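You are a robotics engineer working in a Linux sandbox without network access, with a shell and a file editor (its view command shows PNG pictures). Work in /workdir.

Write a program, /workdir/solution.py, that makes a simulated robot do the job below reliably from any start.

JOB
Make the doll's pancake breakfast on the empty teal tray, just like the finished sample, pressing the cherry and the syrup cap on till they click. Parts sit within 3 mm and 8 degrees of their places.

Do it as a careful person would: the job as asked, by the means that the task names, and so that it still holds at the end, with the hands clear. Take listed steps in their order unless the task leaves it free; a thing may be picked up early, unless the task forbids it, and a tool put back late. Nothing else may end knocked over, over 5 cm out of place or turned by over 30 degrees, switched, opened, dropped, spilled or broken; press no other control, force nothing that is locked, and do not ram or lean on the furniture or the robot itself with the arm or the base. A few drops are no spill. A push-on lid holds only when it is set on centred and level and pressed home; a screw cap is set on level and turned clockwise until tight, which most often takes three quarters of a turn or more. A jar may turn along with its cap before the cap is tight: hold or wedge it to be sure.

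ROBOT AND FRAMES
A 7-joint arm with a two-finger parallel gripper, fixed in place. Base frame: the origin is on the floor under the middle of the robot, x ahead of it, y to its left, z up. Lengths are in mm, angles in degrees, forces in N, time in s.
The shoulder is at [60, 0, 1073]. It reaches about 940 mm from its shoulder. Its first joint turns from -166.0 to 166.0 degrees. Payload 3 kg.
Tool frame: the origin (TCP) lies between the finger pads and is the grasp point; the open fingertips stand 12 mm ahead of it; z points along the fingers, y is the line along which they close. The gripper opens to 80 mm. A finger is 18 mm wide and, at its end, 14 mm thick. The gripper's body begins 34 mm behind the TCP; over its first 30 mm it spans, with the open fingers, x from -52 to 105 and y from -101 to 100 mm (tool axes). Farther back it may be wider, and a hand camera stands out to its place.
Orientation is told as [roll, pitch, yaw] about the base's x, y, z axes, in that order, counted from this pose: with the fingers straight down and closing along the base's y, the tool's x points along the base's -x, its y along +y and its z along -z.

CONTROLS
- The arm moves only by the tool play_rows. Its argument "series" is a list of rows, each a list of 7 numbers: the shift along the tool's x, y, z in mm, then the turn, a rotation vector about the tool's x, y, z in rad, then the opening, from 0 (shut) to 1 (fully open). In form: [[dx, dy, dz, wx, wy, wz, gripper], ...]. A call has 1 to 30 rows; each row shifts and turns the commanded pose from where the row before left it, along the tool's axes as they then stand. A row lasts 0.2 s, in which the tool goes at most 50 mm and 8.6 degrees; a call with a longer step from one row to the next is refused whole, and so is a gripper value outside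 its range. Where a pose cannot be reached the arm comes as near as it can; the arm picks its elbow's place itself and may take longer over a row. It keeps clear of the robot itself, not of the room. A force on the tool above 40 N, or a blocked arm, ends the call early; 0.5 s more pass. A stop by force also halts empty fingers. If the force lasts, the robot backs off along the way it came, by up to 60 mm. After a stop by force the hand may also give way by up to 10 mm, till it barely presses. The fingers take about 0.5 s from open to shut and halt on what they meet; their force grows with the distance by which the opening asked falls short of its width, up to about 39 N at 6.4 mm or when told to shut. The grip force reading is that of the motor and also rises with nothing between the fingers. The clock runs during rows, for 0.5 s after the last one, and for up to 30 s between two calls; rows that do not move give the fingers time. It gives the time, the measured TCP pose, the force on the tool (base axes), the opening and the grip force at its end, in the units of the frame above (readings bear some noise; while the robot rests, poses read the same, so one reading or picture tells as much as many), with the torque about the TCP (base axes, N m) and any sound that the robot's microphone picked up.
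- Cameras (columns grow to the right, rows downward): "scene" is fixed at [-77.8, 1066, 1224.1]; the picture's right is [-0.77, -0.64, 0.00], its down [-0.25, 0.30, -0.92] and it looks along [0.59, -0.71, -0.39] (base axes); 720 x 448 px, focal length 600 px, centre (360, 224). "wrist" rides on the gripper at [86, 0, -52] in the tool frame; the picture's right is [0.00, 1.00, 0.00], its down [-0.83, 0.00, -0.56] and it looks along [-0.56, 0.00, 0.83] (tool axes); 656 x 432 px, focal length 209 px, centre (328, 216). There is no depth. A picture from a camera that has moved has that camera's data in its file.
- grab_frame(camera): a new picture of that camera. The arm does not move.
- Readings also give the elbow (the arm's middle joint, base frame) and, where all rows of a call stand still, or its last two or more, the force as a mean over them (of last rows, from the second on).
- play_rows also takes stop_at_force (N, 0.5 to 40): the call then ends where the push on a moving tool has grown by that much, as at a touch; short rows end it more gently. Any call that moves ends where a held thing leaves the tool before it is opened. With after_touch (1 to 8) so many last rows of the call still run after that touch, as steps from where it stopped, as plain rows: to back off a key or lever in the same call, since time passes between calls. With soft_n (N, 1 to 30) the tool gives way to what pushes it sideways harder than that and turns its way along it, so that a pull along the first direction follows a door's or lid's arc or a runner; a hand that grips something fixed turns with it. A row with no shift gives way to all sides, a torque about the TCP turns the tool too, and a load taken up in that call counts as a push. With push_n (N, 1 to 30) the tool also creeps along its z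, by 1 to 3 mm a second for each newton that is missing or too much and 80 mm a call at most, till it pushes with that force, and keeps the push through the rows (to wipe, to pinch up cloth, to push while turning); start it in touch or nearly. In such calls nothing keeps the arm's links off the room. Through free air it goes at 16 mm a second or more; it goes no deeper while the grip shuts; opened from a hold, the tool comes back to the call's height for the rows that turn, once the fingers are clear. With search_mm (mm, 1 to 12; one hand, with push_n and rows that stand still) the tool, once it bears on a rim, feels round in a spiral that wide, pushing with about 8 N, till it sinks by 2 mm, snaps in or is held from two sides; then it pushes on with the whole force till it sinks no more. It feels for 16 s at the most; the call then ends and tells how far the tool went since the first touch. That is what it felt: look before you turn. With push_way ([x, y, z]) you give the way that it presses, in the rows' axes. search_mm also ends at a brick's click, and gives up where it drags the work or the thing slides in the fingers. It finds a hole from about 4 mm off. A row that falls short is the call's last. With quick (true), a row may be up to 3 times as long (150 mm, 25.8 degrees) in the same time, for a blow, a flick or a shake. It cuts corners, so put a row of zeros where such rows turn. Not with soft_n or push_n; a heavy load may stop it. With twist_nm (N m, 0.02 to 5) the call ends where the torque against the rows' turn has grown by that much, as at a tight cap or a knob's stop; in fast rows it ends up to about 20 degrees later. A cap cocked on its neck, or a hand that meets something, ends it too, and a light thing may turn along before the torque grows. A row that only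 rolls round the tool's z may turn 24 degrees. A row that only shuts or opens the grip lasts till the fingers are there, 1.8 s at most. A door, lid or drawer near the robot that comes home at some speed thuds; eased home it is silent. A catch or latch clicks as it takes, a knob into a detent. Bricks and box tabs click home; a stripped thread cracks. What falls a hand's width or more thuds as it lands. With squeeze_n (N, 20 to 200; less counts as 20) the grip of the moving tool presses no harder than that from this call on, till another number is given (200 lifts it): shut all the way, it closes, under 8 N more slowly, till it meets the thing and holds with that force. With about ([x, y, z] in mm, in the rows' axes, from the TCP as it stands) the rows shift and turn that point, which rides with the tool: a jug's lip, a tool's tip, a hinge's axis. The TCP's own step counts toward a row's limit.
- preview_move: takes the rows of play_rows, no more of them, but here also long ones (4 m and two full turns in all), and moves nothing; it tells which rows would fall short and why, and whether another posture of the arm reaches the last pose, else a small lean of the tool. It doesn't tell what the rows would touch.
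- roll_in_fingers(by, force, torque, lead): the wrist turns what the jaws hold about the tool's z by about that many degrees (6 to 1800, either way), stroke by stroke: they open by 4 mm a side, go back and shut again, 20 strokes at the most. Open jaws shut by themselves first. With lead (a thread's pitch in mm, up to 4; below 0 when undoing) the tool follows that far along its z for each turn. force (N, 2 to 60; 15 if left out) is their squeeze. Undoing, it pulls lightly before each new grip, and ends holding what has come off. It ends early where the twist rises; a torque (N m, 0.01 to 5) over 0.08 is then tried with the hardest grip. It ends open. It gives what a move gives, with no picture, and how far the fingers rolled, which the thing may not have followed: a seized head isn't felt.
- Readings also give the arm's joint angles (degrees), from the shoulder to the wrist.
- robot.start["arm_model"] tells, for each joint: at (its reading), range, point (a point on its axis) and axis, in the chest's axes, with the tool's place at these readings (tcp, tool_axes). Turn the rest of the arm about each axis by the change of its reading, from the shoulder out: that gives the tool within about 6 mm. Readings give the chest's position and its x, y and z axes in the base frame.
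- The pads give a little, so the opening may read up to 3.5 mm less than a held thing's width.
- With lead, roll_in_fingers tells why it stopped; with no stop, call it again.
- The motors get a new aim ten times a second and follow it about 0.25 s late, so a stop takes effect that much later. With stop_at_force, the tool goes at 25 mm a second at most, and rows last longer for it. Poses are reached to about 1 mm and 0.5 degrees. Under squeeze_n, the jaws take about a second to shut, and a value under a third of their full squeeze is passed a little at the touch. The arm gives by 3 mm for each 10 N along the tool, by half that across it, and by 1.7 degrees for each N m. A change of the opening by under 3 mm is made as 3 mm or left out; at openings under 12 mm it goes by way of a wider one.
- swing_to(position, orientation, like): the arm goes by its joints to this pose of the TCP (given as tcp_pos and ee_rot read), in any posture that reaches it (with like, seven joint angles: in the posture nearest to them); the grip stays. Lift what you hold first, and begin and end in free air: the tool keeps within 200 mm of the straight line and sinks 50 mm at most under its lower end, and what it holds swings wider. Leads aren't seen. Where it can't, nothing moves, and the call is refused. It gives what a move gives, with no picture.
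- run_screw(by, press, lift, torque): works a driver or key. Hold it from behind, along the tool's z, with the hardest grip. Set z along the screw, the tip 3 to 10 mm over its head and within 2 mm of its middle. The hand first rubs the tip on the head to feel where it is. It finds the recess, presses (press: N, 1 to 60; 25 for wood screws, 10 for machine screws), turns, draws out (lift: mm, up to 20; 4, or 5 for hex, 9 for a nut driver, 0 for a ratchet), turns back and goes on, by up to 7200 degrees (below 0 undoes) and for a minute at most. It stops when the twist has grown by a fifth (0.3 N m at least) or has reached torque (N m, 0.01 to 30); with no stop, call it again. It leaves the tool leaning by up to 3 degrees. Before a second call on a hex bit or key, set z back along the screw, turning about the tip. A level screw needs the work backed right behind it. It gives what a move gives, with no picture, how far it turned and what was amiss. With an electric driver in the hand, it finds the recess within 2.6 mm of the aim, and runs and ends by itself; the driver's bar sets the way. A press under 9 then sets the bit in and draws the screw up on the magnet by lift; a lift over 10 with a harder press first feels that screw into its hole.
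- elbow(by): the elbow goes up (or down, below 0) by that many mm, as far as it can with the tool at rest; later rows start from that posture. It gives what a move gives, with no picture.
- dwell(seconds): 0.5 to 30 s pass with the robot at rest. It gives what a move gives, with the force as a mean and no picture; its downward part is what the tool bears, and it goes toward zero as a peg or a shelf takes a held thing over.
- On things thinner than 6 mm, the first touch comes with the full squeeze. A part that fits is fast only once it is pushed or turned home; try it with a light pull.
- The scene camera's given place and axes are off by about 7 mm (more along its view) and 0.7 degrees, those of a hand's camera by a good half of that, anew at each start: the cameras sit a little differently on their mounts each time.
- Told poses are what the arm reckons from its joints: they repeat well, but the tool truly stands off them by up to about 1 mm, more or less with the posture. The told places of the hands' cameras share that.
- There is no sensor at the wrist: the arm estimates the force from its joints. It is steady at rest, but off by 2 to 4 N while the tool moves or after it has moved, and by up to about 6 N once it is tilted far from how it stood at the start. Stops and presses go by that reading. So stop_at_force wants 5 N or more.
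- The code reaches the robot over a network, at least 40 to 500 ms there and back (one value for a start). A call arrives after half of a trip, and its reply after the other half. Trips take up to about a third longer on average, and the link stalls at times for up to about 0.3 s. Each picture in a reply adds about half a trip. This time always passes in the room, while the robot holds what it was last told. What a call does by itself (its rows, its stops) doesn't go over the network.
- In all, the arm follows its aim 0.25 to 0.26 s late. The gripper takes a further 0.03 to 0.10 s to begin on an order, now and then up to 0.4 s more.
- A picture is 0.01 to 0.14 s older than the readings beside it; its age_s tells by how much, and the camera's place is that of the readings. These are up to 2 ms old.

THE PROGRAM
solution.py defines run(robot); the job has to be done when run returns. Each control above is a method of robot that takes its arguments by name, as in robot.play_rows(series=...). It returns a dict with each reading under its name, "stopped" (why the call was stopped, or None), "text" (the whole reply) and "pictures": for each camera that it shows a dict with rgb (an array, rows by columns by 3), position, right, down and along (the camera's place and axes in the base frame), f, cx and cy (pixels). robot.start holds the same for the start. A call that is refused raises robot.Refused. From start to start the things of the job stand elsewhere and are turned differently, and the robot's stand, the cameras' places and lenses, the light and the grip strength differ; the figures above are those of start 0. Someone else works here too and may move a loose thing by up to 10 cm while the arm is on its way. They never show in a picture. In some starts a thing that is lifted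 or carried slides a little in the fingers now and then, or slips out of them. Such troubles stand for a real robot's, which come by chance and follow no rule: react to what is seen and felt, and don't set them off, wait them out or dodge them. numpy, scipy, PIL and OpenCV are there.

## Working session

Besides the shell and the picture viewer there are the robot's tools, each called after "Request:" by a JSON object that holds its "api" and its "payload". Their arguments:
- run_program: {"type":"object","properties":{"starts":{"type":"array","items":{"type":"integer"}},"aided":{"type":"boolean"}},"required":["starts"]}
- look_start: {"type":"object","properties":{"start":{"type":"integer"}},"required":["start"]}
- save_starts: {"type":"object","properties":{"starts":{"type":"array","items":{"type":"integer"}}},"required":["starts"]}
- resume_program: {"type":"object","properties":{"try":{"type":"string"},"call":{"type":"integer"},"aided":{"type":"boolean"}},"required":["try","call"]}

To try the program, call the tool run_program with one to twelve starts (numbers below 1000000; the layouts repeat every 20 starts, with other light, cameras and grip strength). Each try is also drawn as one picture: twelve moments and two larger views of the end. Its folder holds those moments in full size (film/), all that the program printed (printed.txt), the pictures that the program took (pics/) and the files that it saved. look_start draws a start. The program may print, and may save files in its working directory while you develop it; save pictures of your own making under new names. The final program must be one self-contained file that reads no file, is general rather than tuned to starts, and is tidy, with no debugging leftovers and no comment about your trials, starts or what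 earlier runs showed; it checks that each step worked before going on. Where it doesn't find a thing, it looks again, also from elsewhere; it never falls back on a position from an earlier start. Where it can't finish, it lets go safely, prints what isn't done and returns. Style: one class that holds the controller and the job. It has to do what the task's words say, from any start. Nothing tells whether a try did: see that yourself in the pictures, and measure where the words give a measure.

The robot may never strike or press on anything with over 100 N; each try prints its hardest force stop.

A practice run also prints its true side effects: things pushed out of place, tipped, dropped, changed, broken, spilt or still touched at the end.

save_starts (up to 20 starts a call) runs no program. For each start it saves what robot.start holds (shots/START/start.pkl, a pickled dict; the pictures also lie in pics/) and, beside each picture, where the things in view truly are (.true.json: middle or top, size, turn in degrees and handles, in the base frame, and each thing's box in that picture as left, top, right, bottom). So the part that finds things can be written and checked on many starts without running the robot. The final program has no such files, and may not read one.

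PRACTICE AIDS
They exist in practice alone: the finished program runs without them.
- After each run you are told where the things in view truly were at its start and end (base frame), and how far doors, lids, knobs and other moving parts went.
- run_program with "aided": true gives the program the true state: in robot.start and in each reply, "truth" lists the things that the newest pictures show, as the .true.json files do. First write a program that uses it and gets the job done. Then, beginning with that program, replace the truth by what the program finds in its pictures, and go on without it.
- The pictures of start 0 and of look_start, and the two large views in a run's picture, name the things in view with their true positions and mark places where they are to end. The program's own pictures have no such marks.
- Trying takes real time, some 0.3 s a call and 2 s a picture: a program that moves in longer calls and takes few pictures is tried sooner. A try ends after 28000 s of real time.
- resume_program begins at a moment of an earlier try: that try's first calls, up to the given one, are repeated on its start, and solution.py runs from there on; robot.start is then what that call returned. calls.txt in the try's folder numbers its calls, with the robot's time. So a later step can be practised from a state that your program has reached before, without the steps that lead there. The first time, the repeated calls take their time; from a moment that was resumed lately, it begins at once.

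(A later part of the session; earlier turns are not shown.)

Request:
{"api": "run_program", "payload": {"starts": [20000], "aided": true}}

```text
start 20000: the program ran to its end; ended at 825 s after 470 calls; force stops 0; side effects: none; picture: runs/055_start20000/film.png
truly, at the start (base frame, mm): doll breakfast tray middle [558.0, 474.0, 799.0], turned -45.0 degrees; large foam pancake middle [490.0, 646.0, 764.0], turned -106.0 degrees; large foam pancake middle [628.0, 289.0, 764.0], turned -2.0 degrees; medium foam pancake middle [815.0, 321.0, 764.0], turned -119.0 degrees; medium foam pancake middle [374.0, 487.0, 764.0], turned -23.0 degrees; small foam pancake middle [683.0, 366.0, 764.0], turned -90.0 degrees; small foam pancake middle [488.0, 303.0, 764.0], turned -147.0 degrees; foam cream swirl middle [431.0, 390.0, 765.0], turned 100.0 degrees; toy strawberry middle [404.0, 432.0, 770.0], turned 134.0 degrees; toy strawberry middle [450.0, 563.0, 770.0], turned -163.0 degrees; toy strawberry middle [762.0, 129.0, 770.0], turned 131.0 degrees; doll egg cup middle [678.0, 230.0, 770.0], turned 130.0 degrees; toy egg middle [591.0, 235.0, 771.0], turned -69.0 degrees; toy juice tumbler middle [862.0, 215.0, 776.0], turned 95.0 degrees; toy syrup bottle middle [535.0, 343.0, 781.0], turned 75.0 degrees; toy cherry middle [309.0, 511.0, 768.0], turned 112.0 degrees
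truly, at the end (base frame, mm): doll breakfast tray middle [558.0, 474.0, 799.0], turned -45.0 degrees; large foam pancake middle [519.0, 513.0, 777.0], turned -40.0 degrees; large foam pancake middle [519.0, 513.0, 785.0], turned 55.0 degrees; medium foam pancake middle [520.0, 513.0, 801.0], turned -137.0 degrees; medium foam pancake middle [519.0, 513.0, 793.0], turned 3.0 degrees; small foam pancake middle [519.0, 513.0, 817.0], turned -47.0 degrees; small foam pancake middle [520.0, 513.0, 809.0], turned -100.0 degrees; foam cream swirl middle [520.0, 513.0, 826.0], turned 134.0 degrees; toy strawberry middle [536.0, 435.0, 781.0], turned -96.0 degrees; toy strawberry middle [587.0, 384.0, 781.0], turned 18.0 degrees; toy strawberry middle [562.0, 409.0, 781.0], turned 3.0 degrees; doll egg cup middle [594.0, 441.0, 779.0], turned -166.0 degrees; toy egg middle [594.0, 441.0, 791.0], turned -177.0 degrees; toy juice tumbler middle [646.0, 443.0, 785.0], turned -102.0 degrees; toy syrup bottle middle [598.0, 492.0, 790.0], turned -44.0 degrees; toy cherry middle [519.0, 513.0, 840.0], turned 131.0 degrees
the syrup bottle slipped out
the syrup bottle does not show clearly
The breakfast is made.
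JUDGE [] 1.2 t=825 pics=114
```

```bash
cd /workdir/runs; python - <<'E'
L=[l.split() for l in open('054_start20000/calls.txt')]
t0=0; s=''
for l in L:
    n,t,k=int(l[0]),float(l[1]),l[3]
    if k=='grab_frame': s+=f' <{n}>\n'
    else: s+=f' {t-t0:.1f}'+('' if k=='play_rows' else k[:2])
    t0=t
print(s)
E
cat 055_start20000/trace.txt | cut -c1-170 | grep -v "near\|labelfit\|judge" | head -120
```

```text
 3.4 <2>
 2.1 <4>
 2.8 <6>
 4.0 <8>
 3.2 <10>
 3.5 <12>
 3.5 <14>
 1.6 <16>
 8.9 1.4 4.6 1.6 5.8 <22>
 2.0 <24>
 2.3 <26>
 2.0 <28>
 6.6 <30>
 1.8 <32>
 1.8 <34>
 1.8 <36>
 1.9 <38>
 1.8 <40>
 31.4el 4.4 <43>
 1.6 1.2 <46>
 2.1 3.2 2.0 1.3 <51>
 1.5 4.7 1.2 <55>
 1.4 2.8 1.4 1.3 1.2 <61>
 1.5 <63>
 1.3 6.6 1.0 <67>
 1.4 1.2 <70>
 1.9 2.3 2.0 1.4 1.4 6.6 2.4 1.0 <79>
 1.3 2.8 1.8 1.3 1.0 <85>
 1.3 5.0 <88>
 1.6 1.2 <91>
 1.5 2.2 1.7 1.4 1.6 6.3 1.0 <99>
 1.2 3.2 0.8 1.2 1.4 1.2 <106>
 1.3 5.4 <109>
 1.6 1.2 <112>
 2.4 2.2 <115>
 1.6 1.2 <118>
 2.6 2.2 1.7 1.4 1.8 1.6 1.4 5.2 1.6 <128>
 1.3 3.0 1.2 1.4 1.4 1.2 <135>
 1.4 1.5el 5.4 <139>
 1.6 1.2 <142>
 2.1 2.2 1.7 1.4 1.6 5.7 1.0 <150>
 1.2 3.0 1.4 1.3 1.4 1.2 <157>
 1.4 5.0 <160>
 1.6 1.2 <163>
 2.2 1.8 1.8 1.3 1.5 2.9 1.0 <171>
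 1.4 2.8 1.8 1.4 1.2 <177>
 1.4 1.0el 2.8 <181>
 1.6 1.2 <184>
 2.4 2.0 2.0 1.3 1.4 2.9 1.2 2.8 <193>
 1.2 3.1 1.4 1.4 1.4 1.1 1.4 <201>
 3.5 <203>
 3.5 <205>
 3.4 <207>
 <208>
 1.2 1.0el 4.0 <212>
 1.4 1.2 <215>
 3.4 1.4 2.0 1.3 1.9 1.4 1.6 1.4 <224>
 1.5 6.6 2.6 1.3 1.4 1.0 <231>
 1.4 3.9 <234>
 1.6 1.2 <237>
 3.0 1.4 1.8 1.3 1.7 1.9 1.1 1.9 1.2 1.2 1.6 1.6 <250>
 1.3 4.7 1.4 1.4 1.4 0.9 <257>
 1.1 4.0 <260>
 1.6 1.2 <263>
 2.2 1.4 2.0 1.3 1.3 2.4 1.0 1.8 1.2 1.1 1.7 1.5 <276>
 1.2 6.6 2.6 1.4 1.4 1.1 <283>
 1.2 3.8 <286>
 1.6 1.2 <289>
 2.9 1.4 1.8 1.4 1.6 1.6 1.4 1.5 <298>
 1.3 3.0 1.3 1.4 1.4 0.9 <305>
 1.2 2.2 <308>
 1.6 1.1 <311>
 2.4 1.4 2.0 1.3 1.5 2.6 1.6 1.6 <320>
 1.3 3.1 1.3 1.6 1.4 1.0 <327>
 2.6 <329>
 1.9 1.1 <332>
 2.4 1.3 1.8 1.4 1.2 2.2 1.2 1.2 1.6 1.5 <343>
 1.5 3.3 3.7 1.4 1.4 1.2 <350>
 2.0 <352>
 1.6 1.2 <355>
 2.5 1.6 1.9 1.4 1.6 2.0 1.6 1.5 <364>
 1.5 2.9 1.3 1.4 1.4 0.9 <371>
 3.1 <373>
 1.6 1.2 <376>
 1.9 2.0 1.8 1.4 1.5 1.7 1.6 1.6 <385>
 1.4 3.2 1.4 1.3 1.2 <391>
 3.1 <393>
 1.6 1.2 <396>
 1.8 1.6 1.7 1.4 1.3 2.5 1.4 2.1 <405>
 1.3 3.3 1.6 2.6 1.0 1.3 1.4 1.2 <414>
 1.4
[16 p8 t24] tray pose=[557.9,473.9,759.5,315.0] mount=[1.8,-1.4,3.3,0.4,0.3,-0.6] gain=[1.399999976158142,1.7000000476837158,1.7000000476837158]
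[19 p8 t38] felt error=0.26 touched=True
[40 p18 t68] survey cpu=31.53 n=16 samples=([-331.2,18.9,0.5]) clutter=216 loose=((large pa,0.99,[181,-82]),(medium p,0.99,[290,73]),(large pa,0.99,[-170,73]),(medium p,0
[40 p18 t68] grasp kind=syrup bottle at=[534.9,342.7,759.7] score=0.85 room=12.07 att=(145.82,0)
[51 p21 t116] picked yaw=27.78 foot=[0.2,-0.0,20.5] w=21.00
[52 p21 t118] trouble text=the syrup bottle slipped out
[73 p31 t148] survey cpu=31.18 n=16 samples=([-331.2,18.9,0.5]) clutter=1995 loose=((small pa,1.00,[71,-171]),(medium p,1.00,[-139,-121]),(large pa,0.99,[181,-82]),(small
[73 p31 t148] grasp kind=syrup bottle at=[537.2,333.4,759.7] score=0.80 room=14.91 att=(-10.05,0)
[80 p33 t191] trouble text=the syrup bottle does not show clearly
[101 p43 t221] survey cpu=34.58 n=16 samples=([-331.2,18.9,0.5]) clutter=1718 loose=((small pa,1.00,[71,-170]),(small pa,1.00,[165,12]),(medium p,1.00,[-139,-121]),(large
[101 p43 t221] grasp kind=syrup bottle at=[585.7,316.7,759.7] score=0.83 room=12.24 att=(-48.93,10)
[112 p46 t274] picked yaw=-173.96 foot=[-3.5,-0.0,21.7] w=20.70
[117 p47 t286] hover step=syrup bottle plan={cost=-8.86 room=4.37 lift=0.00 attitude=(186.04,10)} tray=[-0.6,-0.3,-0.0,-0.0] marks=76
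[119 p47 t290] down left=-0.24 clicked=False
[123 p48 t294] check off=[0.3,0.3,-0.0] score=0.58 marks=134 clicked=False
[125 p49 t299] label error=-1.04 shown=0.91
[125 p49 t299] grasp kind=tumbler at=[862.1,214.6,759.9] score=0.77 room=29.73 att=(174.98,20)
[135 p51 t318] picked yaw=None foot=[-9.4,0.0,24.9] w=23.00
[140 p52 t329] hover step=tumbler plan={cost=-13.02 room=6.30 lift=0.00 attitude=(-22.89,20)} tray=[-0.1,0.1,-0.1,-0.0] marks=104
[142 p52 t334] down left=0.62 clicked=False
[146 p53 t337] check off=[0.8,0.9,0.0] score=0.67 marks=156 clicked=False
[146 p53 t337] grasp kind=strawberry at=[403.5,431.3,759.8] score=0.85 room=22.16 att=(96.47,0)
[157 p55 t356] picked yaw=None foot=[0.4,-0.0,13.3] w=17.10
[161 p56 t364] hover step=strawberry plan={cost=-12.45 room=7.49 lift=0.00 attitude=(227.42,0)} tray=[-0.5,-0.6,0.1,-0.1] marks=120
[163 p56 t368] down left=-0.37 clicked=False
[167 p57 t372] check off=[-0.1,-1.6,0.0] score=0.52 marks=149 clicked=False
[167 p57 t372] grasp kind=strawberry at=[761.5,128.5,759.7] score=0.83 room=30.92 att=(55.39,0)
[177 p59 t390] picked yaw=None foot=[-0.5,-0.0,14.1] w=17.10
[180 p60 t397] hover step=strawberry plan={cost=-6.76 room=2.12 lift=4.00 attitude=(-50.76,0)} tray=[0.3,0.4,-0.2,-0.2] marks=81
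[183 p60 t403] down left=2.33 clicked=False
[187 p61 t407] check off=[1.5,-0.3,0.0] score=0.62 marks=126 clicked=False
[187 p61 t407] grasp kind=strawberry at=[449.8,562.4,759.7] score=0.77 room=9.90 att=(120.27,0)
[198 p63 t427] picked yaw=None foot=[0.0,0.0,13.3] w=16.80
[204 p64 t439] hover step=strawberry plan={cost=-4.45 room=1.27 lift=4.00 attitude=(-58.91,0)} tray=[0.4,-0.2,-0.2,-0.0] marks=56
[207 p64 t445] down left=3.28 clicked=False
[211 p65 t449] check off=[1.0,-0.5,0.0] score=0.56 marks=75 clicked=False
[211 p65 t449] grasp kind=egg cup at=[676.9,230.1,760.2] score=0.86 room=18.43 att=(65.46,0)
[221 p67 t466] picked yaw=None foot=[0.5,-0.0,20.6] w=22.70
[225 p68 t471] hover step=egg cup plan={cost=-10.13 room=5.25 lift=0.00 attitude=(129.45,0)} tray=[-1.0,1.1,-0.3,-0.1] marks=67
[227 p68 t475] down left=0.44 clicked=False
[231 p69 t479] check off=[-0.4,-0.4,-0.0] score=0.38 marks=117 clicked=False
[231 p69 t479] grasp kind=egg at=[590.8,234.6,759.8] score=0.76 room=29.13 att=(68.84,0)
[241 p71 t494] picked yaw=None foot=[0.1,-0.0,19.6] w=13.70
[246 p72 t502] hover step=egg plan={cost=-7.21 room=2.58 lift=4.00 attitude=(-30.55,0)} tray=[0.6,-0.0,-0.5,-0.1] marks=84
[249 p72 t508] down left=5.57 clicked=False
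[261 p77 t524] check off=[-1.2,0.2,-0.0] score=0.73 marks=150 clicked=False
[261 p77 t524] grasp kind=large pancake at=[490.0,645.9,760.0] score=1.00 room=4.65 att=(66.34,0)
[272 p79 t546] picked yaw=None foot=[0.1,0.0,14.1] w=36.40
[277 p80 t554] hover step=large pancake plan={cost=1.03 room=2.09 lift=20.00 attitude=(128.16,0)} tray=[-0.5,0.4,-0.5,-0.0] marks=147
[280 p80 t560] down left=61.16 clicked=False
[283 p81 t562] check off=[0.2,-0.1,0.0] score=0.54 marks=148 clicked=False
[283 p81 t562] grasp kind=large pancake at=[628.0,288.8,760.4] score=1.00 room=26.40 att=(71.95,0)
[293 p83 t577] picked yaw=None foot=[-0.5,0.0,13.2] w=36.70
[302 p84 t589] hover step=large pancake plan={cost=-2.65 room=2.17 lift=13.00 attitude=(128.16,0)} tray=[-0.5,0.1,-0.3,-0.0] marks=152
[305 p84 t595] down left=53.48 clicked=False
[308 p85 t598] check off=[-0.2,0.0,0.0] score=0.73 marks=147 clicked=False
[308 p85 t598] grasp kind=medium pancake at=[373.7,486.9,760.2] score=1.00 room=13.25 att=(102.20,0)
[318 p87 t612] picked yaw=None foot=[0.2,-0.0,13.3] w=30.80
[323 p88 t618] hover step=medium pancake plan={cost=-6.81 room=2.32 lift=5.00 attitude=(128.16,0)} tray=[-0.4,0.5,-0.4,-0.0] marks=152
[326 p88 t624] down left=43.83 clicked=False
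[329 p89 t627] check off=[-0.6,-0.2,0.0] score=0.62 marks=142 clicked=False
[329 p89 t627] grasp kind=medium pancake at=[814.6,320.4,760.1] score=0.99 room=50.00 att=(168.01,20)
[339 p91 t642] picked yaw=None foot=[-5.3,0.0,14.2] w=30.80
[348 p92 t654] hover step=medium pancake plan={cost=-10.91 room=4.30 lift=0.00 attitude=(153.16,20)} tray=[-0.4,-0.4,0.0,-0.1] marks=172
[352 p92 t662] down left=29.17 clicked=False
[356 p93 t666] check off=[-0.6,0.4,-0.0] score=0.94 marks=206 clicked=False
[356 p93 t666] grasp kind=small pancake at=[487.6,303.0,760.3] score=1.00 room=50.00 att=(80.33,0)
[366 p95 t680] picked yaw=None foot=[0.5,0.0,13.0] w=24.60
[373 p96 t689] hover step=small pancake plan={cost=-8.53 room=2.05 lift=1.00 attitude=(128.16,0)} tray=[-0.3,0.3,-0.4,0.0] marks=133
[376 p96 t695] down left=29.10 clicked=False
[380 p97 t698] check off=[-0.3,0.2,-0.0] score=0.83 marks=140 clicked=False
[380 p97 t698] grasp kind=small pancake at=[683.2,366.2,760.3] score=1.00 room=10.00 att=(80.44,0)
[389 p99 t711] picked yaw=None foot=[-0.2,-0.0,13.7] w=24.90
[394 p100 t718] hover step=small pancake plan={cost=-11.19 room=4.19 lift=0.00 attitude=(123.16,0)} tray=[-0.3,0.2,-0.6,-0.0] marks=133
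[398 p100 t726] down left=15.71 clicked=False
[402 p101 t729] check off=[-0.8,0.0,-0.0] score=0.92 marks=143 clicked=False
[402 p101 t729] grasp kind=cream at=[430.1,389.5,760.1] score=0.95 room=23.28 att=(91.46,0)
[411 p103 t742] picked yaw=None foot=[0.2,-0.0,13.0] w=17.40
[416 p104 t748] hover step=cream plan={cost=-8.97 room=2.98 lift=2.00 attitude=(128.16,0)} tray=[-0.3,0.3,-0.5,0.0] marks=128
[419 p104 t754] down left=11.27 clicked=False
[423 p105 t758] check off=[-0.3,0.4,0.0] score=0.69 marks=143 clicked=False
[423 p105 t758] grasp kind=cherry at=[309.1,511.4,759.9] score=0.85 room=41.78 att=(109.03,0)
[432 p107 t771] picked yaw=None foot=[-0.3,-0.0,13.8] w=16.50
[437 p108 t778] hover step=cherry plan={cost=-8.25 room=1.82 lift=0 attitude=(128.16,0)} tray=[-0.3,0.2,-0.4,-0.0] marks=130
[439 p108 t782] down left=2.03 clicked=False
[440 p108 t784] press left=0.83 clicked=True
[445 p109 t789] check off=[-1.5,0.4,0.0] score=0.94 marks=144 clicked=True
[445 p109 t789] grasp kind=syrup cap at=[711.1,256.3,759.8] score=0.99 room=50.00 att=(66.49,0)
[454 p111 t802] picked yaw=None foot=[-0.3,0.0,15.1] w=12.60
[459 p112 t809] hover step=syrup cap plan={cost=-9.96 room=3.29 lift=0 attitude=(27.40,0)} tray=[0.2,0.6,-0.4,-0.1] marks=153
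[461 p112 t814] down left=2.19 clicked=False
[462 p112 t816] press left=0.69 clicked=True
[467 p113 t821] check off=[-0.0,1.5,0.0] score=0.92 marks=191 clicked=True
```

```bash
cd /workdir; cat > solution.py <<'E'
def run(robot):
    print(robot.start["text"][:900])
E
tail -50 runs/054_start20000/calls.txt | tr '\n' ';'
```

```text
366 606.1 s play_rows;367 607.4 s play_rows;368 608.8 s play_rows;369 610.2 s play_rows;370 611.1 s play_rows;371 611.2 s grab_frame;372 614.3 s play_rows;373 614.4 s grab_frame;374 616.0 s play_rows;375 617.2 s play_rows;376 617.2 s grab_frame;377 619.1 s play_rows;378 621.1 s play_rows;379 622.9 s play_rows;380 624.3 s play_rows;381 625.8 s play_rows;382 627.5 s play_rows;383 629.1 s play_rows;384 630.7 s play_rows;385 630.8 s grab_frame;386 632.2 s play_rows;387 635.4 s play_rows;388 636.8 s play_rows;389 638.1 s play_rows;390 639.3 s play_rows;391 639.4 s grab_frame;392 642.5 s play_rows;393 642.6 s grab_frame;394 644.2 s play_rows;395 645.4 s play_rows;396 645.4 s grab_frame;397 647.2 s play_rows;398 648.8 s play_rows;399 650.5 s play_rows;400 651.9 s play_rows;401 653.2 s play_rows;402 655.7 s play_rows;403 657.1 s play_rows;404 659.2 s play_rows;405 659.3 s grab_frame;406 660.6 s play_rows;407 663.9 s play_rows;408 665.5 s play_rows;409 668.1 s play_rows;410 669.1 s play_rows;411 670.4 s play_rows;412 671.8 s play_rows;413 673.0 s play_rows;414 673.1 s grab_frame;415 674.5 s play_rows;
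```

Request:
{"api": "resume_program", "payload": {"try": "054_start20000", "call": 230}}

```text
start 20000: the program ran to its end; ended at 406 s after 0 calls; force stops 1, the hardest at 40 N; side effects: none; picture: runs/056_start20000/film.png
truly, at the start (base frame, mm): doll breakfast tray middle [558.0, 474.0, 799.0], turned -45.0 degrees; large foam pancake middle [490.0, 646.0, 764.0], turned -106.0 degrees; large foam pancake middle [628.0, 289.0, 764.0], turned -2.0 degrees; medium foam pancake middle [815.0, 321.0, 764.0], turned -119.0 degrees; medium foam pancake middle [374.0, 487.0, 764.0], turned -23.0 degrees; small foam pancake middle [683.0, 366.0, 764.0], turned -90.0 degrees; small foam pancake middle [488.0, 303.0, 764.0], turned -147.0 degrees; foam cream swirl middle [431.0, 390.0, 765.0], turned 100.0 degrees; toy strawberry middle [404.0, 432.0, 770.0], turned 134.0 degrees; toy strawberry middle [450.0, 563.0, 770.0], turned -163.0 degrees; toy strawberry middle [762.0, 129.0, 770.0], turned 131.0 degrees; doll egg cup middle [678.0, 230.0, 770.0], turned 130.0 degrees; toy egg middle [591.0, 235.0, 771.0], turned -69.0 degrees; toy juice tumbler middle [862.0, 215.0, 776.0], turned 95.0 degrees; toy syrup bottle middle [535.0, 343.0, 781.0], turned 75.0 degrees; toy cherry middle [309.0, 511.0, 768.0], turned 112.0 degrees
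truly, at the end (base frame, mm): doll breakfast tray middle [558.0, 474.0, 799.0], turned -45.0 degrees; large foam pancake middle [519.0, 513.0, 777.0], turned -130.0 degrees; large foam pancake middle [628.0, 289.0, 764.0], turned -2.0 degrees; medium foam pancake middle [815.0, 321.0, 764.0], turned -119.0 degrees; medium foam pancake middle [374.0, 487.0, 764.0], turned -23.0 degrees; small foam pancake middle [683.0, 366.0, 764.0], turned -90.0 degrees; small foam pancake middle [488.0, 303.0, 764.0], turned -147.0 degrees; foam cream swirl middle [431.0, 390.0, 765.0], turned 100.0 degrees; toy strawberry middle [587.0, 384.0, 781.0], turned -24.0 degrees; toy strawberry middle [561.0, 410.0, 781.0], turned 26.0 degrees; toy strawberry middle [536.0, 435.0, 781.0], turned -66.0 degrees; doll egg cup middle [595.0, 441.0, 779.0], turned -165.0 degrees; toy egg middle [594.0, 441.0, 791.0], turned -167.0 degrees; toy juice tumbler middle [645.0, 442.0, 785.0], turned -108.0 degrees; toy syrup bottle middle [598.0, 491.0, 790.0], turned -45.0 degrees; toy cherry middle [309.0, 511.0, 768.0], turned 112.0 degrees
clock: 406.3
tcp_pos: [519.6, 512.4, 846.8]
ee_rot: [0.2, 20.2, 153.4]
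ft_force: [-1.1, 0.1, 0.6]
torque: [-0.18, -0.05, 0.08]
gripper_width: 59.9
finger_force: 0.1
joint angles: [49.4, 39.5, 2.3, 96.3, -31.1, 44.4, -79.7]
elbow: [229.8, 202.8, 1263.9]
joints allow a turn about the tool's z of: [240.0, -140.0]
chest position: [-0.1, -0.1, 1073.1]
chest axes: [[1.0, 0.0, 0.0], [0.0, 1.0, 0.0], [0.0, 0.0, 1.0]]
stops so far: 1, the hardest at 40 N
```

Request:
{"api": "resume_program", "payload": {"try": "054_start20000", "call": 106}}

```text
start 20000: the program ran to its end; ended at 207 s after 0 calls; force stops 1, the hardest at 40 N; side effects: none; picture: runs/057_start20000/film.png
truly, at the start (base frame, mm): doll breakfast tray middle [558.0, 474.0, 799.0], turned -45.0 degrees; large foam pancake middle [490.0, 646.0, 764.0], turned -106.0 degrees; large foam pancake middle [628.0, 289.0, 764.0], turned -2.0 degrees; medium foam pancake middle [815.0, 321.0, 764.0], turned -119.0 degrees; medium foam pancake middle [374.0, 487.0, 764.0], turned -23.0 degrees; small foam pancake middle [683.0, 366.0, 764.0], turned -90.0 degrees; small foam pancake middle [488.0, 303.0, 764.0], turned -147.0 degrees; foam cream swirl middle [431.0, 390.0, 765.0], turned 100.0 degrees; toy strawberry middle [404.0, 432.0, 770.0], turned 134.0 degrees; toy strawberry middle [450.0, 563.0, 770.0], turned -163.0 degrees; toy strawberry middle [762.0, 129.0, 770.0], turned 131.0 degrees; doll egg cup middle [678.0, 230.0, 770.0], turned 130.0 degrees; toy egg middle [591.0, 235.0, 771.0], turned -69.0 degrees; toy juice tumbler middle [862.0, 215.0, 776.0], turned 95.0 degrees; toy syrup bottle middle [535.0, 343.0, 781.0], turned 75.0 degrees; toy cherry middle [309.0, 511.0, 768.0], turned 112.0 degrees
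truly, at the end (base frame, mm): doll breakfast tray middle [558.0, 474.0, 799.0], turned -45.0 degrees; large foam pancake middle [490.0, 646.0, 764.0], turned -106.0 degrees; large foam pancake middle [628.0, 289.0, 764.0], turned -2.0 degrees; medium foam pancake middle [815.0, 321.0, 764.0], turned -119.0 degrees; medium foam pancake middle [374.0, 487.0, 764.0], turned -23.0 degrees; small foam pancake middle [683.0, 366.0, 764.0], turned -90.0 degrees; small foam pancake middle [488.0, 303.0, 764.0], turned -147.0 degrees; foam cream swirl middle [431.0, 390.0, 765.0], turned 100.0 degrees; toy strawberry middle [404.0, 432.0, 770.0], turned 134.0 degrees; toy strawberry middle [450.0, 563.0, 770.0], turned -163.0 degrees; toy strawberry middle [536.0, 435.0, 781.0], turned -66.0 degrees; doll egg cup middle [678.0, 230.0, 770.0], turned 130.0 degrees; toy egg middle [591.0, 235.0, 771.0], turned -69.0 degrees; toy juice tumbler middle [645.0, 442.0, 785.0], turned -108.0 degrees; toy syrup bottle middle [598.0, 491.0, 790.0], turned -45.0 degrees; toy cherry middle [309.0, 511.0, 768.0], turned 112.0 degrees
taken
```

Request:
{"api": "resume_program", "payload": {"try": "054_start20000", "call": 19}}

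```text
start 20000: the program ran to its end; ended at 40 s after 0 calls; force stops 0; side effects: bf tray is still touched; picture: runs/058_start20000/film.png
truly, at the start (base frame, mm): doll breakfast tray middle [558.0, 474.0, 799.0], turned -45.0 degrees; large foam pancake middle [490.0, 646.0, 764.0], turned -106.0 degrees; large foam pancake middle [628.0, 289.0, 764.0], turned -2.0 degrees; medium foam pancake middle [815.0, 321.0, 764.0], turned -119.0 degrees; medium foam pancake middle [374.0, 487.0, 764.0], turned -23.0 degrees; small foam pancake middle [683.0, 366.0, 764.0], turned -90.0 degrees; small foam pancake middle [488.0, 303.0, 764.0], turned -147.0 degrees; foam cream swirl middle [431.0, 390.0, 765.0], turned 100.0 degrees; toy strawberry middle [404.0, 432.0, 770.0], turned 134.0 degrees; toy strawberry middle [450.0, 563.0, 770.0], turned -163.0 degrees; toy strawberry middle [762.0, 129.0, 770.0], turned 131.0 degrees; doll egg cup middle [678.0, 230.0, 770.0], turned 130.0 degrees; toy egg middle [591.0, 235.0, 771.0], turned -69.0 degrees; toy juice tumbler middle [862.0, 215.0, 776.0], turned 95.0 degrees; toy syrup bottle middle [535.0, 343.0, 781.0], turned 75.0 degrees; toy cherry middle [309.0, 511.0, 768.0], turned 112.0 degrees
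truly, at the end (base frame, mm): doll breakfast tray middle [558.0, 474.0, 799.0], turned -45.0 degrees; large foam pancake middle [490.0, 646.0, 764.0], turned -106.0 degrees; large foam pancake middle [628.0, 289.0, 764.0], turned -2.0 degrees; medium foam pancake middle [374.0, 487.0, 764.0], turned -23.0 degrees; small foam pancake middle [683.0, 366.0, 764.0], turned -90.0 degrees; small foam pancake middle [488.0, 303.0, 764.0], turned -147.0 degrees; foam cream swirl middle [431.0, 390.0, 765.0], turned 100.0 degrees; toy strawberry middle [404.0, 432.0, 770.0], turned 134.0 degrees; toy strawberry middle [450.0, 563.0, 770.0], turned -163.0 degrees; toy strawberry middle [762.0, 129.0, 770.0], turned 131.0 degrees; doll egg cup middle [678.0, 230.0, 770.0], turned 130.0 degrees; toy egg middle [591.0, 235.0, 771.0], turned -69.0 degrees; toy juice tumbler middle [862.0, 215.0, 776.0], turned 95.0 degrees; toy syrup bottle middle [535.0, 343.0, 781.0], turned 75.0 degrees; toy cherry middle [309.0, 511.0, 768.0], turned 112.0 degrees; syrup bottle cap middle [711.0, 257.0, 766.0], turned 132.0 degrees
clock: 39.5
tcp_pos: [615.7, 411.8, 781.0]
ee_rot: [-0.2, -0.2, 134.9]
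ft_force: [-1.9, 1.0, 0.6]
torque: [-0.24, 0.05, 0.27]
gripper_width: 0.0
finger_force: 16.5
joint angles: [12.1, 53.0, 29.0, 89.8, -32.4, 45.6, -80.5]
elbow: [340.8, 100.8, 1205.9]
joints allow a turn about the tool's z of: [240.0, -140.0]
chest position: [-0.1, -0.1, 1073.1]
chest axes: [[1.0, 0.0, 0.0], [0.0, 1.0, 0.0], [0.0, 0.0, 1.0]]
stopped in row 20: the force on the tool changed by as much as was asked; the commanded pose now lies on the row's line, as far along as the tool got
```

```bash
cd /workdir/w; grep -n "def feel_height" -A22 src/*.py | cut -d- -f3-; sed -n 1,22p ../runs/055_start20000/moves.txt | cut -c1-260
```

```text
src/v_tray.py:207:    def feel_height(self):
        """Touches the tray's floor with the shut fingertips and corrects the height that the camera told."""
        spot = on_tray(self.tray, (*BARE_SPOT, TRAY_FLOOR + 12.45))
        yaw = min(self.tray[3], self.tray[3] + 180, key=lambda yaw: abs(self.twist(spot, yaw) - 45))
        self.opening = 0.0
        self.move(np.r_[spot[:2], self.tray[2] + TRAVEL], (yaw, 0))
        self.move(spot + 10 * UP)
        touched = self.move(spot - 4 * UP, step=0.7, touch=5)
        error = self.tcp[2] - spot[2]
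        self.trace("felt", error=error, touched=touched)
        self.rise()
        if touched and abs(error) < 3:
            self.mount[:3] += error * np.array([0, 0.56, -0.83])
            self.tray[2] += error
1 14 None 3.4 [495.2, 433.1, 1066.9] [-0.1, 5.2, 44.7] [-1.4, -0.3, 0.6] 80.1 0.1 q 22.0  None  [] 
3 6 None 5.6 [424.2, 571.7, 1066.8] [-0.1, 5.1, 57.3] [0.2, 0.8, 0.1] 80.1 0.0 q 26.2  None  [] 
5 9 None 8.4 [554.1, 466.7, 888.5] [0.1, 25.0, 43.5] [0.8, 1.5, 1.4] 80.1 0.1 q 17.0  None  [] 
7 17 None 12.5 [559.4, 471.9, 888.8] [0.2, 0.2, -36.7] [-0.7, 1.2, 1.1] 80.1 0.0 q 3.5  None  [] 
9 13 None 15.8 [559.4, 471.6, 889.2] [0.0, 0.0, 43.5] [-0.6, 1.4, 0.0] 80.1 0.1 q 17.5  None  [] 
11 14 None 19.2 [559.5, 471.6, 888.7] [0.2, -0.1, 133.3] [1.3, -0.2, 0.3] 80.1 0.1 q 32.8  None  [] 
13 14 None 22.7 [559.5, 471.6, 889.1] [0.2, 0.1, -136.8] [-1.0, 0.9, -0.3] 80.1 0.0 q 47.9  None  [] 
15 5 None 24.4 [559.3, 471.6, 889.0] [0.2, 25.2, -136.6] [-1.8, 0.2, -1.2] 80.1 0.2 q 40.5  None  [] 
17 18 None 32.9 [616.4, 411.7, 879.4] [0.1, 0.1, 135.1] [0.0, -0.1, -0.2] 0.0 16.1 q 32.4  None  [] 
18 4 None 34.2 [616.5, 411.8, 791.0] [0.1, 0.1, 135.1] [0.7, 1.4, -0.3] 0.0 16.7 q 29.6  None  [] 
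19 22 5 38.5 [616.9, 411.7, 781.2] [0.1, 0.1, 135.1] [-0.5, 1.0, 1.0] 0.0 16.3 q 29.1  stopped in row 18: the force on the tool changed by as much as was asked; the commanded pose now lies on the row's line, as far along as the tool got  [] 
20 5 None 40.0 [616.7, 412.2, 879.0] [0.0, 0.1, 134.6] [0.4, 0.0, 0.7] 0.0 16.5 q 33.3  None  [] 
21 26 None 45.8 [293.3, 628.9, 912.1] [0.0, 20.1, 69.6] [0.0, 2.0, 0.3] 80.1 0.1 q 26.3  None  [] 
23 7 None 47.9 [428.9, 499.2, 912.0] [0.1, 19.7, 53.7] [1.5, 0.9, -0.4] 80.1 0.1 q 22.3  None  [] 
25 8 None 50.2 [570.0, 357.6, 911.4] [0.1, 20.1, 34.8] [0.9, 0.6, 0.3] 80.1 0.1 q 15.0  None  [] 
27 7 None 52.2 [698.7, 221.8, 910.6] [0.2, 20.1, 19.3] [0.9, 1.9, -0.6] 80.1 0.0 q 8.5  None  [] 
29 30 None 58.9 [690.1, 80.6, 911.6] [-0.1, 20.2, -172.7] [-1.5, 1.8, 0.0] 80.1 0.1 q 34.1  None  [] 
31 6 None 60.8 [803.8, 186.0, 911.0] [0.2, 19.9, -165.8] [-1.0, -0.3, -0.1] 80.1 0.0 q 33.0  None  [] 
33 6 None 62.7 [694.4, 288.9, 911.5] [0.1, 20.2, -155.7] [-2.2, -1.8, -1.1] 80.1 0.0 q 36.5  None  [] 
35 6 None 64.6 [582.5, 397.0, 912.1] [0.0, 20.1, -142.9] [-1.0, -1.5, -1.7] 80.1 0.1 q 41.1  None  [] 
37 6 None 66.5 [466.1, 513.2, 912.0] [0.1, 20.1, -128.4] [0.0, -0.9, -0.3] 80.1 0.1 q 44.5  None  [] 
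39 6 None 68.3 [357.9, 625.9, 911.6] [0.0, 20.1, -115.6] [-1.1, 0.3, 0.6] 80.1 0.2 q 46.0  None  [] 
```

Request:
{"api": "resume_program", "payload": {"try": "054_start20000", "call": 77}}

```text
start 20000: the program ran to its end; ended at 164 s after 0 calls; force stops 0; side effects: bf juice is still touched; picture: runs/059_start20000/film.png
truly, at the start (base frame, mm): doll breakfast tray middle [558.0, 474.0, 799.0], turned -45.0 degrees; large foam pancake middle [490.0, 646.0, 764.0], turned -106.0 degrees; large foam pancake middle [628.0, 289.0, 764.0], turned -2.0 degrees; medium foam pancake middle [815.0, 321.0, 764.0], turned -119.0 degrees; medium foam pancake middle [374.0, 487.0, 764.0], turned -23.0 degrees; small foam pancake middle [683.0, 366.0, 764.0], turned -90.0 degrees; small foam pancake middle [488.0, 303.0, 764.0], turned -147.0 degrees; foam cream swirl middle [431.0, 390.0, 765.0], turned 100.0 degrees; toy strawberry middle [404.0, 432.0, 770.0], turned 134.0 degrees; toy strawberry middle [450.0, 563.0, 770.0], turned -163.0 degrees; toy strawberry middle [762.0, 129.0, 770.0], turned 131.0 degrees; doll egg cup middle [678.0, 230.0, 770.0], turned 130.0 degrees; toy egg middle [591.0, 235.0, 771.0], turned -69.0 degrees; toy juice tumbler middle [862.0, 215.0, 776.0], turned 95.0 degrees; toy syrup bottle middle [535.0, 343.0, 781.0], turned 75.0 degrees; toy cherry middle [309.0, 511.0, 768.0], turned 112.0 degrees
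truly, at the end (base frame, mm): doll breakfast tray middle [558.0, 474.0, 799.0], turned -45.0 degrees; large foam pancake middle [490.0, 646.0, 764.0], turned -106.0 degrees; large foam pancake middle [628.0, 289.0, 764.0], turned -2.0 degrees; medium foam pancake middle [815.0, 321.0, 764.0], turned -119.0 degrees; medium foam pancake middle [374.0, 487.0, 764.0], turned -23.0 degrees; small foam pancake middle [683.0, 366.0, 764.0], turned -90.0 degrees; small foam pancake middle [488.0, 303.0, 764.0], turned -147.0 degrees; foam cream swirl middle [431.0, 390.0, 765.0], turned 100.0 degrees; toy strawberry middle [404.0, 432.0, 770.0], turned 134.0 degrees; toy strawberry middle [450.0, 563.0, 770.0], turned -163.0 degrees; toy strawberry middle [762.0, 129.0, 770.0], turned 131.0 degrees; doll egg cup middle [678.0, 230.0, 770.0], turned 130.0 degrees; toy egg middle [591.0, 235.0, 771.0], turned -69.0 degrees; toy juice tumbler middle [646.0, 443.0, 808.0], turned -108.0 degrees; toy syrup bottle middle [598.0, 491.0, 790.0], turned -45.0 degrees; toy cherry middle [309.0, 511.0, 768.0], turned 112.0 degrees
clock: 163.7
tcp_pos: [645.0, 442.9, 817.2]
ee_rot: [-0.1, 19.9, -22.7]
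ft_force: [1.6, -0.4, 0.4]
torque: [-0.07, 0.35, 0.11]
gripper_width: 23.5
finger_force: 23.3
joint angles: [45.6, 62.5, -21.8, 59.6, 36.8, 75.9, 41.5]
elbow: [302.8, 203.8, 1150.9]
joints allow a turn about the tool's z of: [80.0, -270.0]
chest position: [-0.1, -0.1, 1073.1]
chest axes: [[1.0, 0.0, 0.0], [0.0, 1.0, 0.0], [0.0, 0.0, 1.0]]
```

Request:
{"api": "resume_program", "payload": {"try": "054_start20000", "call": 102}}

```text
start 20000: the program ran to its end; ended at 204 s after 0 calls; force stops 0; side effects: none; picture: runs/060_start20000/film.png
truly, at the start (base frame, mm): doll breakfast tray middle [558.0, 474.0, 799.0], turned -45.0 degrees; large foam pancake middle [490.0, 646.0, 764.0], turned -106.0 degrees; large foam pancake middle [628.0, 289.0, 764.0], turned -2.0 degrees; medium foam pancake middle [815.0, 321.0, 764.0], turned -119.0 degrees; medium foam pancake middle [374.0, 487.0, 764.0], turned -23.0 degrees; small foam pancake middle [683.0, 366.0, 764.0], turned -90.0 degrees; small foam pancake middle [488.0, 303.0, 764.0], turned -147.0 degrees; foam cream swirl middle [431.0, 390.0, 765.0], turned 100.0 degrees; toy strawberry middle [404.0, 432.0, 770.0], turned 134.0 degrees; toy strawberry middle [450.0, 563.0, 770.0], turned -163.0 degrees; toy strawberry middle [762.0, 129.0, 770.0], turned 131.0 degrees; doll egg cup middle [678.0, 230.0, 770.0], turned 130.0 degrees; toy egg middle [591.0, 235.0, 771.0], turned -69.0 degrees; toy juice tumbler middle [862.0, 215.0, 776.0], turned 95.0 degrees; toy syrup bottle middle [535.0, 343.0, 781.0], turned 75.0 degrees; toy cherry middle [309.0, 511.0, 768.0], turned 112.0 degrees
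truly, at the end (base frame, mm): doll breakfast tray middle [558.0, 474.0, 799.0], turned -45.0 degrees; large foam pancake middle [490.0, 646.0, 764.0], turned -106.0 degrees; large foam pancake middle [628.0, 289.0, 764.0], turned -2.0 degrees; medium foam pancake middle [374.0, 487.0, 764.0], turned -23.0 degrees; small foam pancake middle [488.0, 303.0, 764.0], turned -147.0 degrees; foam cream swirl middle [431.0, 390.0, 765.0], turned 100.0 degrees; toy strawberry middle [404.0, 432.0, 770.0], turned 134.0 degrees; toy strawberry middle [450.0, 563.0, 770.0], turned -163.0 degrees; toy strawberry middle [536.0, 435.0, 781.0], turned -81.0 degrees; doll egg cup middle [678.0, 230.0, 770.0], turned 130.0 degrees; toy egg middle [591.0, 235.0, 771.0], turned -69.0 degrees; toy juice tumbler middle [645.0, 443.0, 785.0], turned -108.0 degrees; toy syrup bottle middle [598.0, 491.0, 790.0], turned -45.0 degrees; toy cherry middle [309.0, 511.0, 768.0], turned 112.0 degrees; syrup bottle cap middle [711.0, 257.0, 766.0], turned 132.0 degrees; index card middle [640.0, 584.0, 761.0], turned -41.0 degrees
clock: 204.2
tcp_pos: [536.0, 434.5, 783.5]
ee_rot: [-0.1, -0.2, -132.4]
ft_force: [-0.3, 1.1, 1.0]
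mean force: [-0.37, 1.05, 0.89]
torque: [-0.25, 0.01, 0.37]
gripper_width: 26.0
finger_force: 0.0
joint angles: [28.3, 42.2, 14.7, 103.6, -16.6, 36.5, -174.8]
elbow: [289.0, 147.0, 1254.0]
joints allow a turn about the tool's z of: [340.0, -50.0]
chest position: [-0.1, -0.1, 1073.1]
chest axes: [[1.0, 0.0, 0.0], [0.0, 1.0, 0.0], [0.0, 0.0, 1.0]]
```

```bash
cd /workdir/runs; sed -n 97,107p 054_start20000/calls.txt
```

```text
97 196.9 s play_rows
98 197.9 s play_rows
99 198.0 s grab_frame
100 199.2 s play_rows
101 202.4 s play_rows
102 203.2 s play_rows
103 204.4 s play_rows
104 205.8 s play_rows
105 207.0 s play_rows
106 207.1 s grab_frame
107 208.4 s play_rows
```

Request:
{"api": "resume_program", "payload": {"try": "054_start20000", "call": 103}}

```text
start 20000: the program ran to its end; ended at 205 s after 0 calls; force stops 0; side effects: none; picture: runs/061_start20000/film.png
truly, at the start (base frame, mm): doll breakfast tray middle [558.0, 474.0, 799.0], turned -45.0 degrees; large foam pancake middle [490.0, 646.0, 764.0], turned -106.0 degrees; large foam pancake middle [628.0, 289.0, 764.0], turned -2.0 degrees; medium foam pancake middle [815.0, 321.0, 764.0], turned -119.0 degrees; medium foam pancake middle [374.0, 487.0, 764.0], turned -23.0 degrees; small foam pancake middle [683.0, 366.0, 764.0], turned -90.0 degrees; small foam pancake middle [488.0, 303.0, 764.0], turned -147.0 degrees; foam cream swirl middle [431.0, 390.0, 765.0], turned 100.0 degrees; toy strawberry middle [404.0, 432.0, 770.0], turned 134.0 degrees; toy strawberry middle [450.0, 563.0, 770.0], turned -163.0 degrees; toy strawberry middle [762.0, 129.0, 770.0], turned 131.0 degrees; doll egg cup middle [678.0, 230.0, 770.0], turned 130.0 degrees; toy egg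 middle [591.0, 235.0, 771.0], turned -69.0 degrees; toy juice tumbler middle [862.0, 215.0, 776.0], turned 95.0 degrees; toy syrup bottle middle [535.0, 343.0, 781.0], turned 75.0 degrees; toy cherry middle [309.0, 511.0, 768.0], turned 112.0 degrees
truly, at the end (base frame, mm): doll breakfast tray middle [558.0, 474.0, 799.0], turned -45.0 degrees; large foam pancake middle [490.0, 646.0, 764.0], turned -106.0 degrees; large foam pancake middle [628.0, 289.0, 764.0], turned -2.0 degrees; medium foam pancake middle [374.0, 487.0, 764.0], turned -23.0 degrees; small foam pancake middle [488.0, 303.0, 764.0], turned -147.0 degrees; foam cream swirl middle [431.0, 390.0, 765.0], turned 100.0 degrees; toy strawberry middle [404.0, 432.0, 770.0], turned 134.0 degrees; toy strawberry middle [450.0, 563.0, 770.0], turned -163.0 degrees; toy strawberry middle [536.0, 435.0, 781.0], turned -81.0 degrees; doll egg cup middle [678.0, 230.0, 770.0], turned 130.0 degrees; toy egg middle [591.0, 235.0, 771.0], turned -69.0 degrees; toy juice tumbler middle [645.0, 443.0, 785.0], turned -108.0 degrees; toy syrup bottle middle [598.0, 491.0, 790.0], turned -45.0 degrees; toy cherry middle [309.0, 511.0, 768.0], turned 112.0 degrees; syrup bottle cap middle [711.0, 257.0, 766.0], turned 132.0 degrees; index card middle [640.0, 584.0, 761.0], turned -41.0 degrees
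clock: 205.4
tcp_pos: [536.0, 434.5, 783.5]
ee_rot: [-0.1, -0.2, -132.4]
ft_force: [-0.3, 1.0, 0.9]
mean force: [-0.35, 1.05, 0.89]
torque: [-0.23, 0.03, 0.37]
gripper_width: 26.0
finger_force: 0.0
joint angles: [28.3, 42.2, 14.7, 103.6, -16.6, 36.5, -174.8]
elbow: [289.0, 147.0, 1254.0]
joints allow a turn about the tool's z of: [340.0, -50.0]
chest position: [-0.1, -0.1, 1073.1]
chest axes: [[1.0, 0.0, 0.0], [0.0, 1.0, 0.0], [0.0, 0.0, 1.0]]
```

```bash
cd /workdir/runs; ls */moves.txt | wc -l; grep -h "stopped\|force on" */moves.txt | grep -o "stopped[^[]*\|force on[^[]*" | sed 's/row [0-9]*/row N/; s/[0-9.]\+ N/X N/g; s/[0-9.]\+ mm/X mm/g' | cut -c1-150 | sort | uniq -c | sort -rn | head; echo; grep -n " 3 None " 0[345]*/moves.txt | grep "stopped" | cut -c1-330 | tail -20; cat ../w/src/c_steps.py | head -80
```

```text
167
   4045 stopped in row N: the force on the tool changed by as much as was asked; the commanded pose now lies on the row's line, as far along as the tool got  
    107 stopped in row N: the force on the tool changed by as much as was asked; the commanded pose now lies on the row's line, as far along as the tool got 
     91 stopped in row N: the held thing left the tool; the commanded pose is now the measured one  
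     11 stopped in row N: the force on the tool passed its limit at X N (the readings are from after the stop); the commanded pose is now the measured one  
      7 stopped in row N: the held thing left the tool; the commanded pose is now the measured one 
      1 stopped in row N: the force on the tool passed its limit at X N (the readings are from after the stop); the commanded pose is now the measured one 

041_start5010/moves.txt:87:120 3 None 705.9 [418.4, 362.6, 802.6] [-1.0, 20.8, -140.4] [-3.3, 2.5, 3.0] 8.8 14.2 q -15.9  stopped in row 1: the held thing left the tool; the commanded pose is now the measured one  [] 
042_start5010/moves.txt:121:166 3 None 808.6 [406.2, 357.1, 797.7] [-0.2, 0.1, 145.9] [-1.8, -0.8, 2.5] 6.8 23.8 q -7.6  stopped in row 2: the force on the tool passed its limit at 40 N (the readings are from after the stop); the commanded pose is now the measured one  [] 
042_start5010/moves.txt:186:251 3 None 1021.7 [450.7, 341.2, 797.2] [-0.2, -0.1, 56.1] [0.1, -1.4, 3.2] 21.2 3.9 q -9.1  stopped in row 1: the force on the tool passed its limit at 40 N (the readings are from after the stop); the commanded pose is now the measured one  [] 

# A part's seat (u, v, height of its foot), the height at which it first meets that seat,
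# and whether it has to click. Parts on the same spot go on in this order.
Step = namedtuple("Step", "kind seat entry click", defaults=(False,))
STEPS = (
    Step(BOTTLE, (16, 40, TRAY_FLOOR), 13.5),
    Step(TUMBLER, (83.8, 40, TRAY_FLOOR), 13.5),
    *(Step(STRAWBERRY, (u, -43, 11), 19) for u in (12, 48, 84)),
    Step(CUP, (50, 2, TRAY_FLOOR), 13.5),
    Step(EGG, (50, 2, 20), 29),
    *(Step(kind, (*SPINDLE, 13 + 8 * k), SPINDLE_TOP)
      for k, kind in enumerate((LARGE, LARGE, MEDIUM, MEDIUM, SMALL, SMALL, CREAM))),
    Step(CHERRY, (*SPINDLE, 71), SPINDLE_TOP, True),
    Step(CAP, (16, 40, 44), 52, True),
)
LABEL_BEARING = -90.0        # where the print on the sample's bottle faces, in tray axes

TRAVEL = 120.0               # height of the TCP over the table at which the hand clears everything
TWISTS = range(-95, 186, 5)  # the yaws that the wrist allows, counted from the arm's heading
PITCHES = (-34.0, 53.0)      # between these pitches the fingertips still reach the table
REACH = (215.0, 690.0)       # the distances from the shoulder that the wrist reaches with ease
TOUCH = 6.0                  # N, ends a careful approach
SQUEEZE = 22.0               # N, holds a part; foam springs back from it

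# Spots (u, v) from which to look over the table, round after round.
SEARCHES = (
    [(u, -135) for u in (-270, -100, 80, 250, 410)] + [(u, 25) for u in (410, 250, 80, -100, -270)],
    [(u, -190) for u in (-380, -190, 0, 170, 340, 500)] + [(u, 110) for u in (500, 340, 170, 0, -190, -380)],
)
# Spots (u, v) by way of which parts go round the tray to the spindle.
SKIRT = ((150, -105), (-55, -105))
# Shifts along the tool's x and y that are tried when a part does not go onto its seat.
NUDGES = 1.4 * np.array([(0, 0), (1, 0), (-1, 0), (0, 1), (0, -1), (2, 0), (-2, 0)])


class Trouble(Exception):
    """A step that did not work out."""
```

```bash
cd /workdir/runs; grep -n -B1 "passed its limit" */moves.txt | sed 's/(the readings.*measured one//; s/the force on the tool//; s/changed by as much.*got//' | cut -c1-250; sed -n 150,168p 055_start20000/moves.txt | cut -c1-10 >/dev/null; grep -n "^16[1-6] " 055_start20000/moves.txt | sed 's/the force on the tool.*got//' | cut -c1-220
```

```text
009_start1/moves.txt-2-2 12 None 10.2 [379.7, 501.1, 1022.8] [0.1, 20.0, -122.5] [-0.7, 0.9, 1.3] 80.1 0.0 None [] 
009_start1/moves.txt:3:4 30 None 16.7 [469.3, 475.6, 788.9] [0.7, 23.2, 104.7] [-0.8, 0.0, 2.1] 80.1 0.1 stopped in row 23:  passed its limit at 50 N  [] 
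--
015_start11/moves.txt-249-356 11 5 703.1 [439.3, 328.9, 772.1] [-0.1, -0.2, 126.1] [-0.1, 0.8, -0.7] 47.1 0.1 q -5.0  stopped in row 9:    [] 
015_start11/moves.txt:250:357 3 None 704.0 [438.4, 328.4, 772.2] [-0.1, -0.2, 126.1] [-0.3, 1.6, -1.0] 41.1 0.0 q -5.0  stopped in row 1:  passed its limit at 40 N   [] 
--
017_start164/moves.txt-313-416 6 6.0 741.8 [145.0, 481.1, 777.8] [0.1, -0.1, 125.1] [2.2, 1.6, 1.2] 27.5 0.1 q 25.2  None  [] 
017_start164/moves.txt:314:417 12 5 743.9 [145.0, 481.6, 771.9] [0.1, -0.1, 125.1] [1.8, 0.4, -0.5] 27.5 0.0 q 24.4  stopped in row 8:  passed its limit at 40 N   [] 
--
017_start227/moves.txt-145-203 4 6.0 356.8 [427.0, 299.4, 778.7] [0.0, 0.0, 83.9] [-0.9, -0.4, 0.4] 61.8 0.1 q -2.4  None  [] 
017_start227/moves.txt:146:204 11 5 358.9 [427.1, 299.7, 772.2] [0.0, 0.0, 84.0] [-0.3, -0.5, 2.0] 61.8 0.0 q -2.2  stopped in row 8:  passed its limit at 40 N   [] 
--
017_start248/moves.txt-193-264 4 6.0 512.0 [274.0, 417.7, 778.2] [0.0, -0.2, 107.9] [-1.0, -0.2, 0.7] 54.3 0.2 q 11.6  None  [] 
017_start248/moves.txt:194:265 11 5 514.4 [273.8, 418.0, 772.9] [0.0, -0.1, 107.9] [-1.1, -0.4, -0.2] 54.3 0.0 q 11.0  stopped in row 8:  passed its limit at 40 N   [] 
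--
021_start1058/moves.txt-156-214 6 6.0 391.6 [382.2, 245.4, 775.1] [0.0, -0.1, 82.4] [-1.6, 1.5, 1.8] 62.1 0.0 q -13.3  None  [] 
021_start1058/moves.txt:157:215 20 5 394.3 [382.5, 245.2, 772.6] [-0.1, -0.1, 82.4] [-0.8, 1.2, 1.2] 62.1 0.2 q -12.7  stopped in row 10:  passed its limit at 40 N   [] 
--
026_start3054/moves.txt-80-114 7 6.0 231.4 [375.3, 123.1, 774.8] [0.2, -0.1, 66.3] [1.3, -1.2, 1.7] 26.5 0.1 q 4.6  None  [] 
026_start3054/moves.txt:81:115 3 None 232.3 [375.1, 123.3, 775.4] [-0.2, 0.2, 66.4] [1.2, -1.2, 1.1] 16.0 24.0 q 2.9  stopped in row 1:  passed its limit at 40 N   [] 
--
042_start5010/moves.txt-120-165 7 6.0 806.9 [406.5, 355.8, 795.5] [0.1, 0.1, 145.8] [-0.9, 0.4, 1.6] 36.7 0.1 q -7.7  None  [] 
042_start5010/moves.txt:121:166 3 None 808.6 [406.2, 357.1, 797.7] [-0.2, 0.1, 145.9] [-1.8, -0.8, 2.5] 6.8 23.8 q -7.6  stopped in row 2:  passed its limit at 40 N   [] 
--
042_start5010/moves.txt-185-250 6 6.0 1020.0 [449.9, 341.0, 792.3] [0.1, 0.1, 56.2] [0.2, -0.8, 1.7] 54.6 0.0 q -8.8  None  [] 
042_start5010/moves.txt:186:251 3 None 1021.7 [450.7, 341.2, 797.2] [-0.2, -0.1, 56.1] [0.1, -1.4, 3.2] 21.2 3.9 q -9.1  stopped in row 1:  passed its limit at 40 N   [] 
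--
042_start5010/moves.txt-208-281 8 None 1100.0 [468.6, 349.1, 880.3] [0.1, 9.8, 170.4] [-1.0, 1.2, -0.6] 54.1 0.0 q -1.6  None  [] 
042_start5010/moves.txt:209:282 4 None 1101.4 [468.3, 350.1, 815.1] [-0.1, 9.7, 170.4] [-2.4, -3.0, 4.0] 53.7 0.1 q -2.9  stopped in row 4:  passed its limit at 40 N   [] 
--
042_start5010/moves.txt-251-340 9 None 1241.0 [464.2, 355.6, 879.4] [-0.2, 0.2, -13.4] [-1.0, 1.7, 0.9] 46.6 0.1 q -18.2  None  [] 
042_start5010/moves.txt:252:341 4 None 1242.5 [464.1, 355.6, 814.4] [0.1, 0.0, -13.6] [0.0, -0.3, 3.1] 46.6 0.0 q -14.9  stopped in row 4:  passed its limit at 40 N   [] 
--
042_start5010/moves.txt-275-376 11 None 1325.7 [322.7, 398.0, 880.3] [0.1, 0.1, 171.7] [-1.1, 1.7, 0.1] 53.0 0.0 q 11.9  None  [] 
042_start5010/moves.txt:276:377 4 None 1327.1 [322.5, 397.5, 804.6] [-0.1, 0.2, 171.8] [1.2, 0.1, 0.4] 53.0 0.1 q 6.2  stopped in row 4:  passed its limit at 40 N   [] 
106:162 3 None 365.0 [535.3, 434.6, 799.8] [0.1, 0.0, -132.4] [0.4, 0.2, 0.5] 17.1 23.1 q 20.2  None  [] | strawberry [0.8,0.2,2.8] tilt 0 yaw -95.0
107:163 13 6.0 368.3 [535.5, 434.6, 783.7] [0.1, 0.0, -132.4] [0.1, -0.2, 0.9] 17.1 22.9 q 19.6  stopped in row 13:   [] | strawberry [0.6,0.1,2.7] tilt 0 yaw -96.0
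108:164 3 None 369.7 [535.5, 434.7, 783.7] [0.1, 0.0, -132.4] [-0.2, -0.4, 0.5] 26.0 0.2 q 19.6  None  [] 
109:165 4 None 371.1 [535.7, 434.2, 803.6] [0.1, 0.0, -132.4] [0.1, -0.1, 0.0] 26.0 0.0 q 20.6  None  [] 
110:166 3 None 372.2 [535.4, 434.2, 845.6] [0.1, 0.0, -132.5] [-0.1, -0.4, -0.1] 26.0 0.1 q 22.9  None  [] 
```

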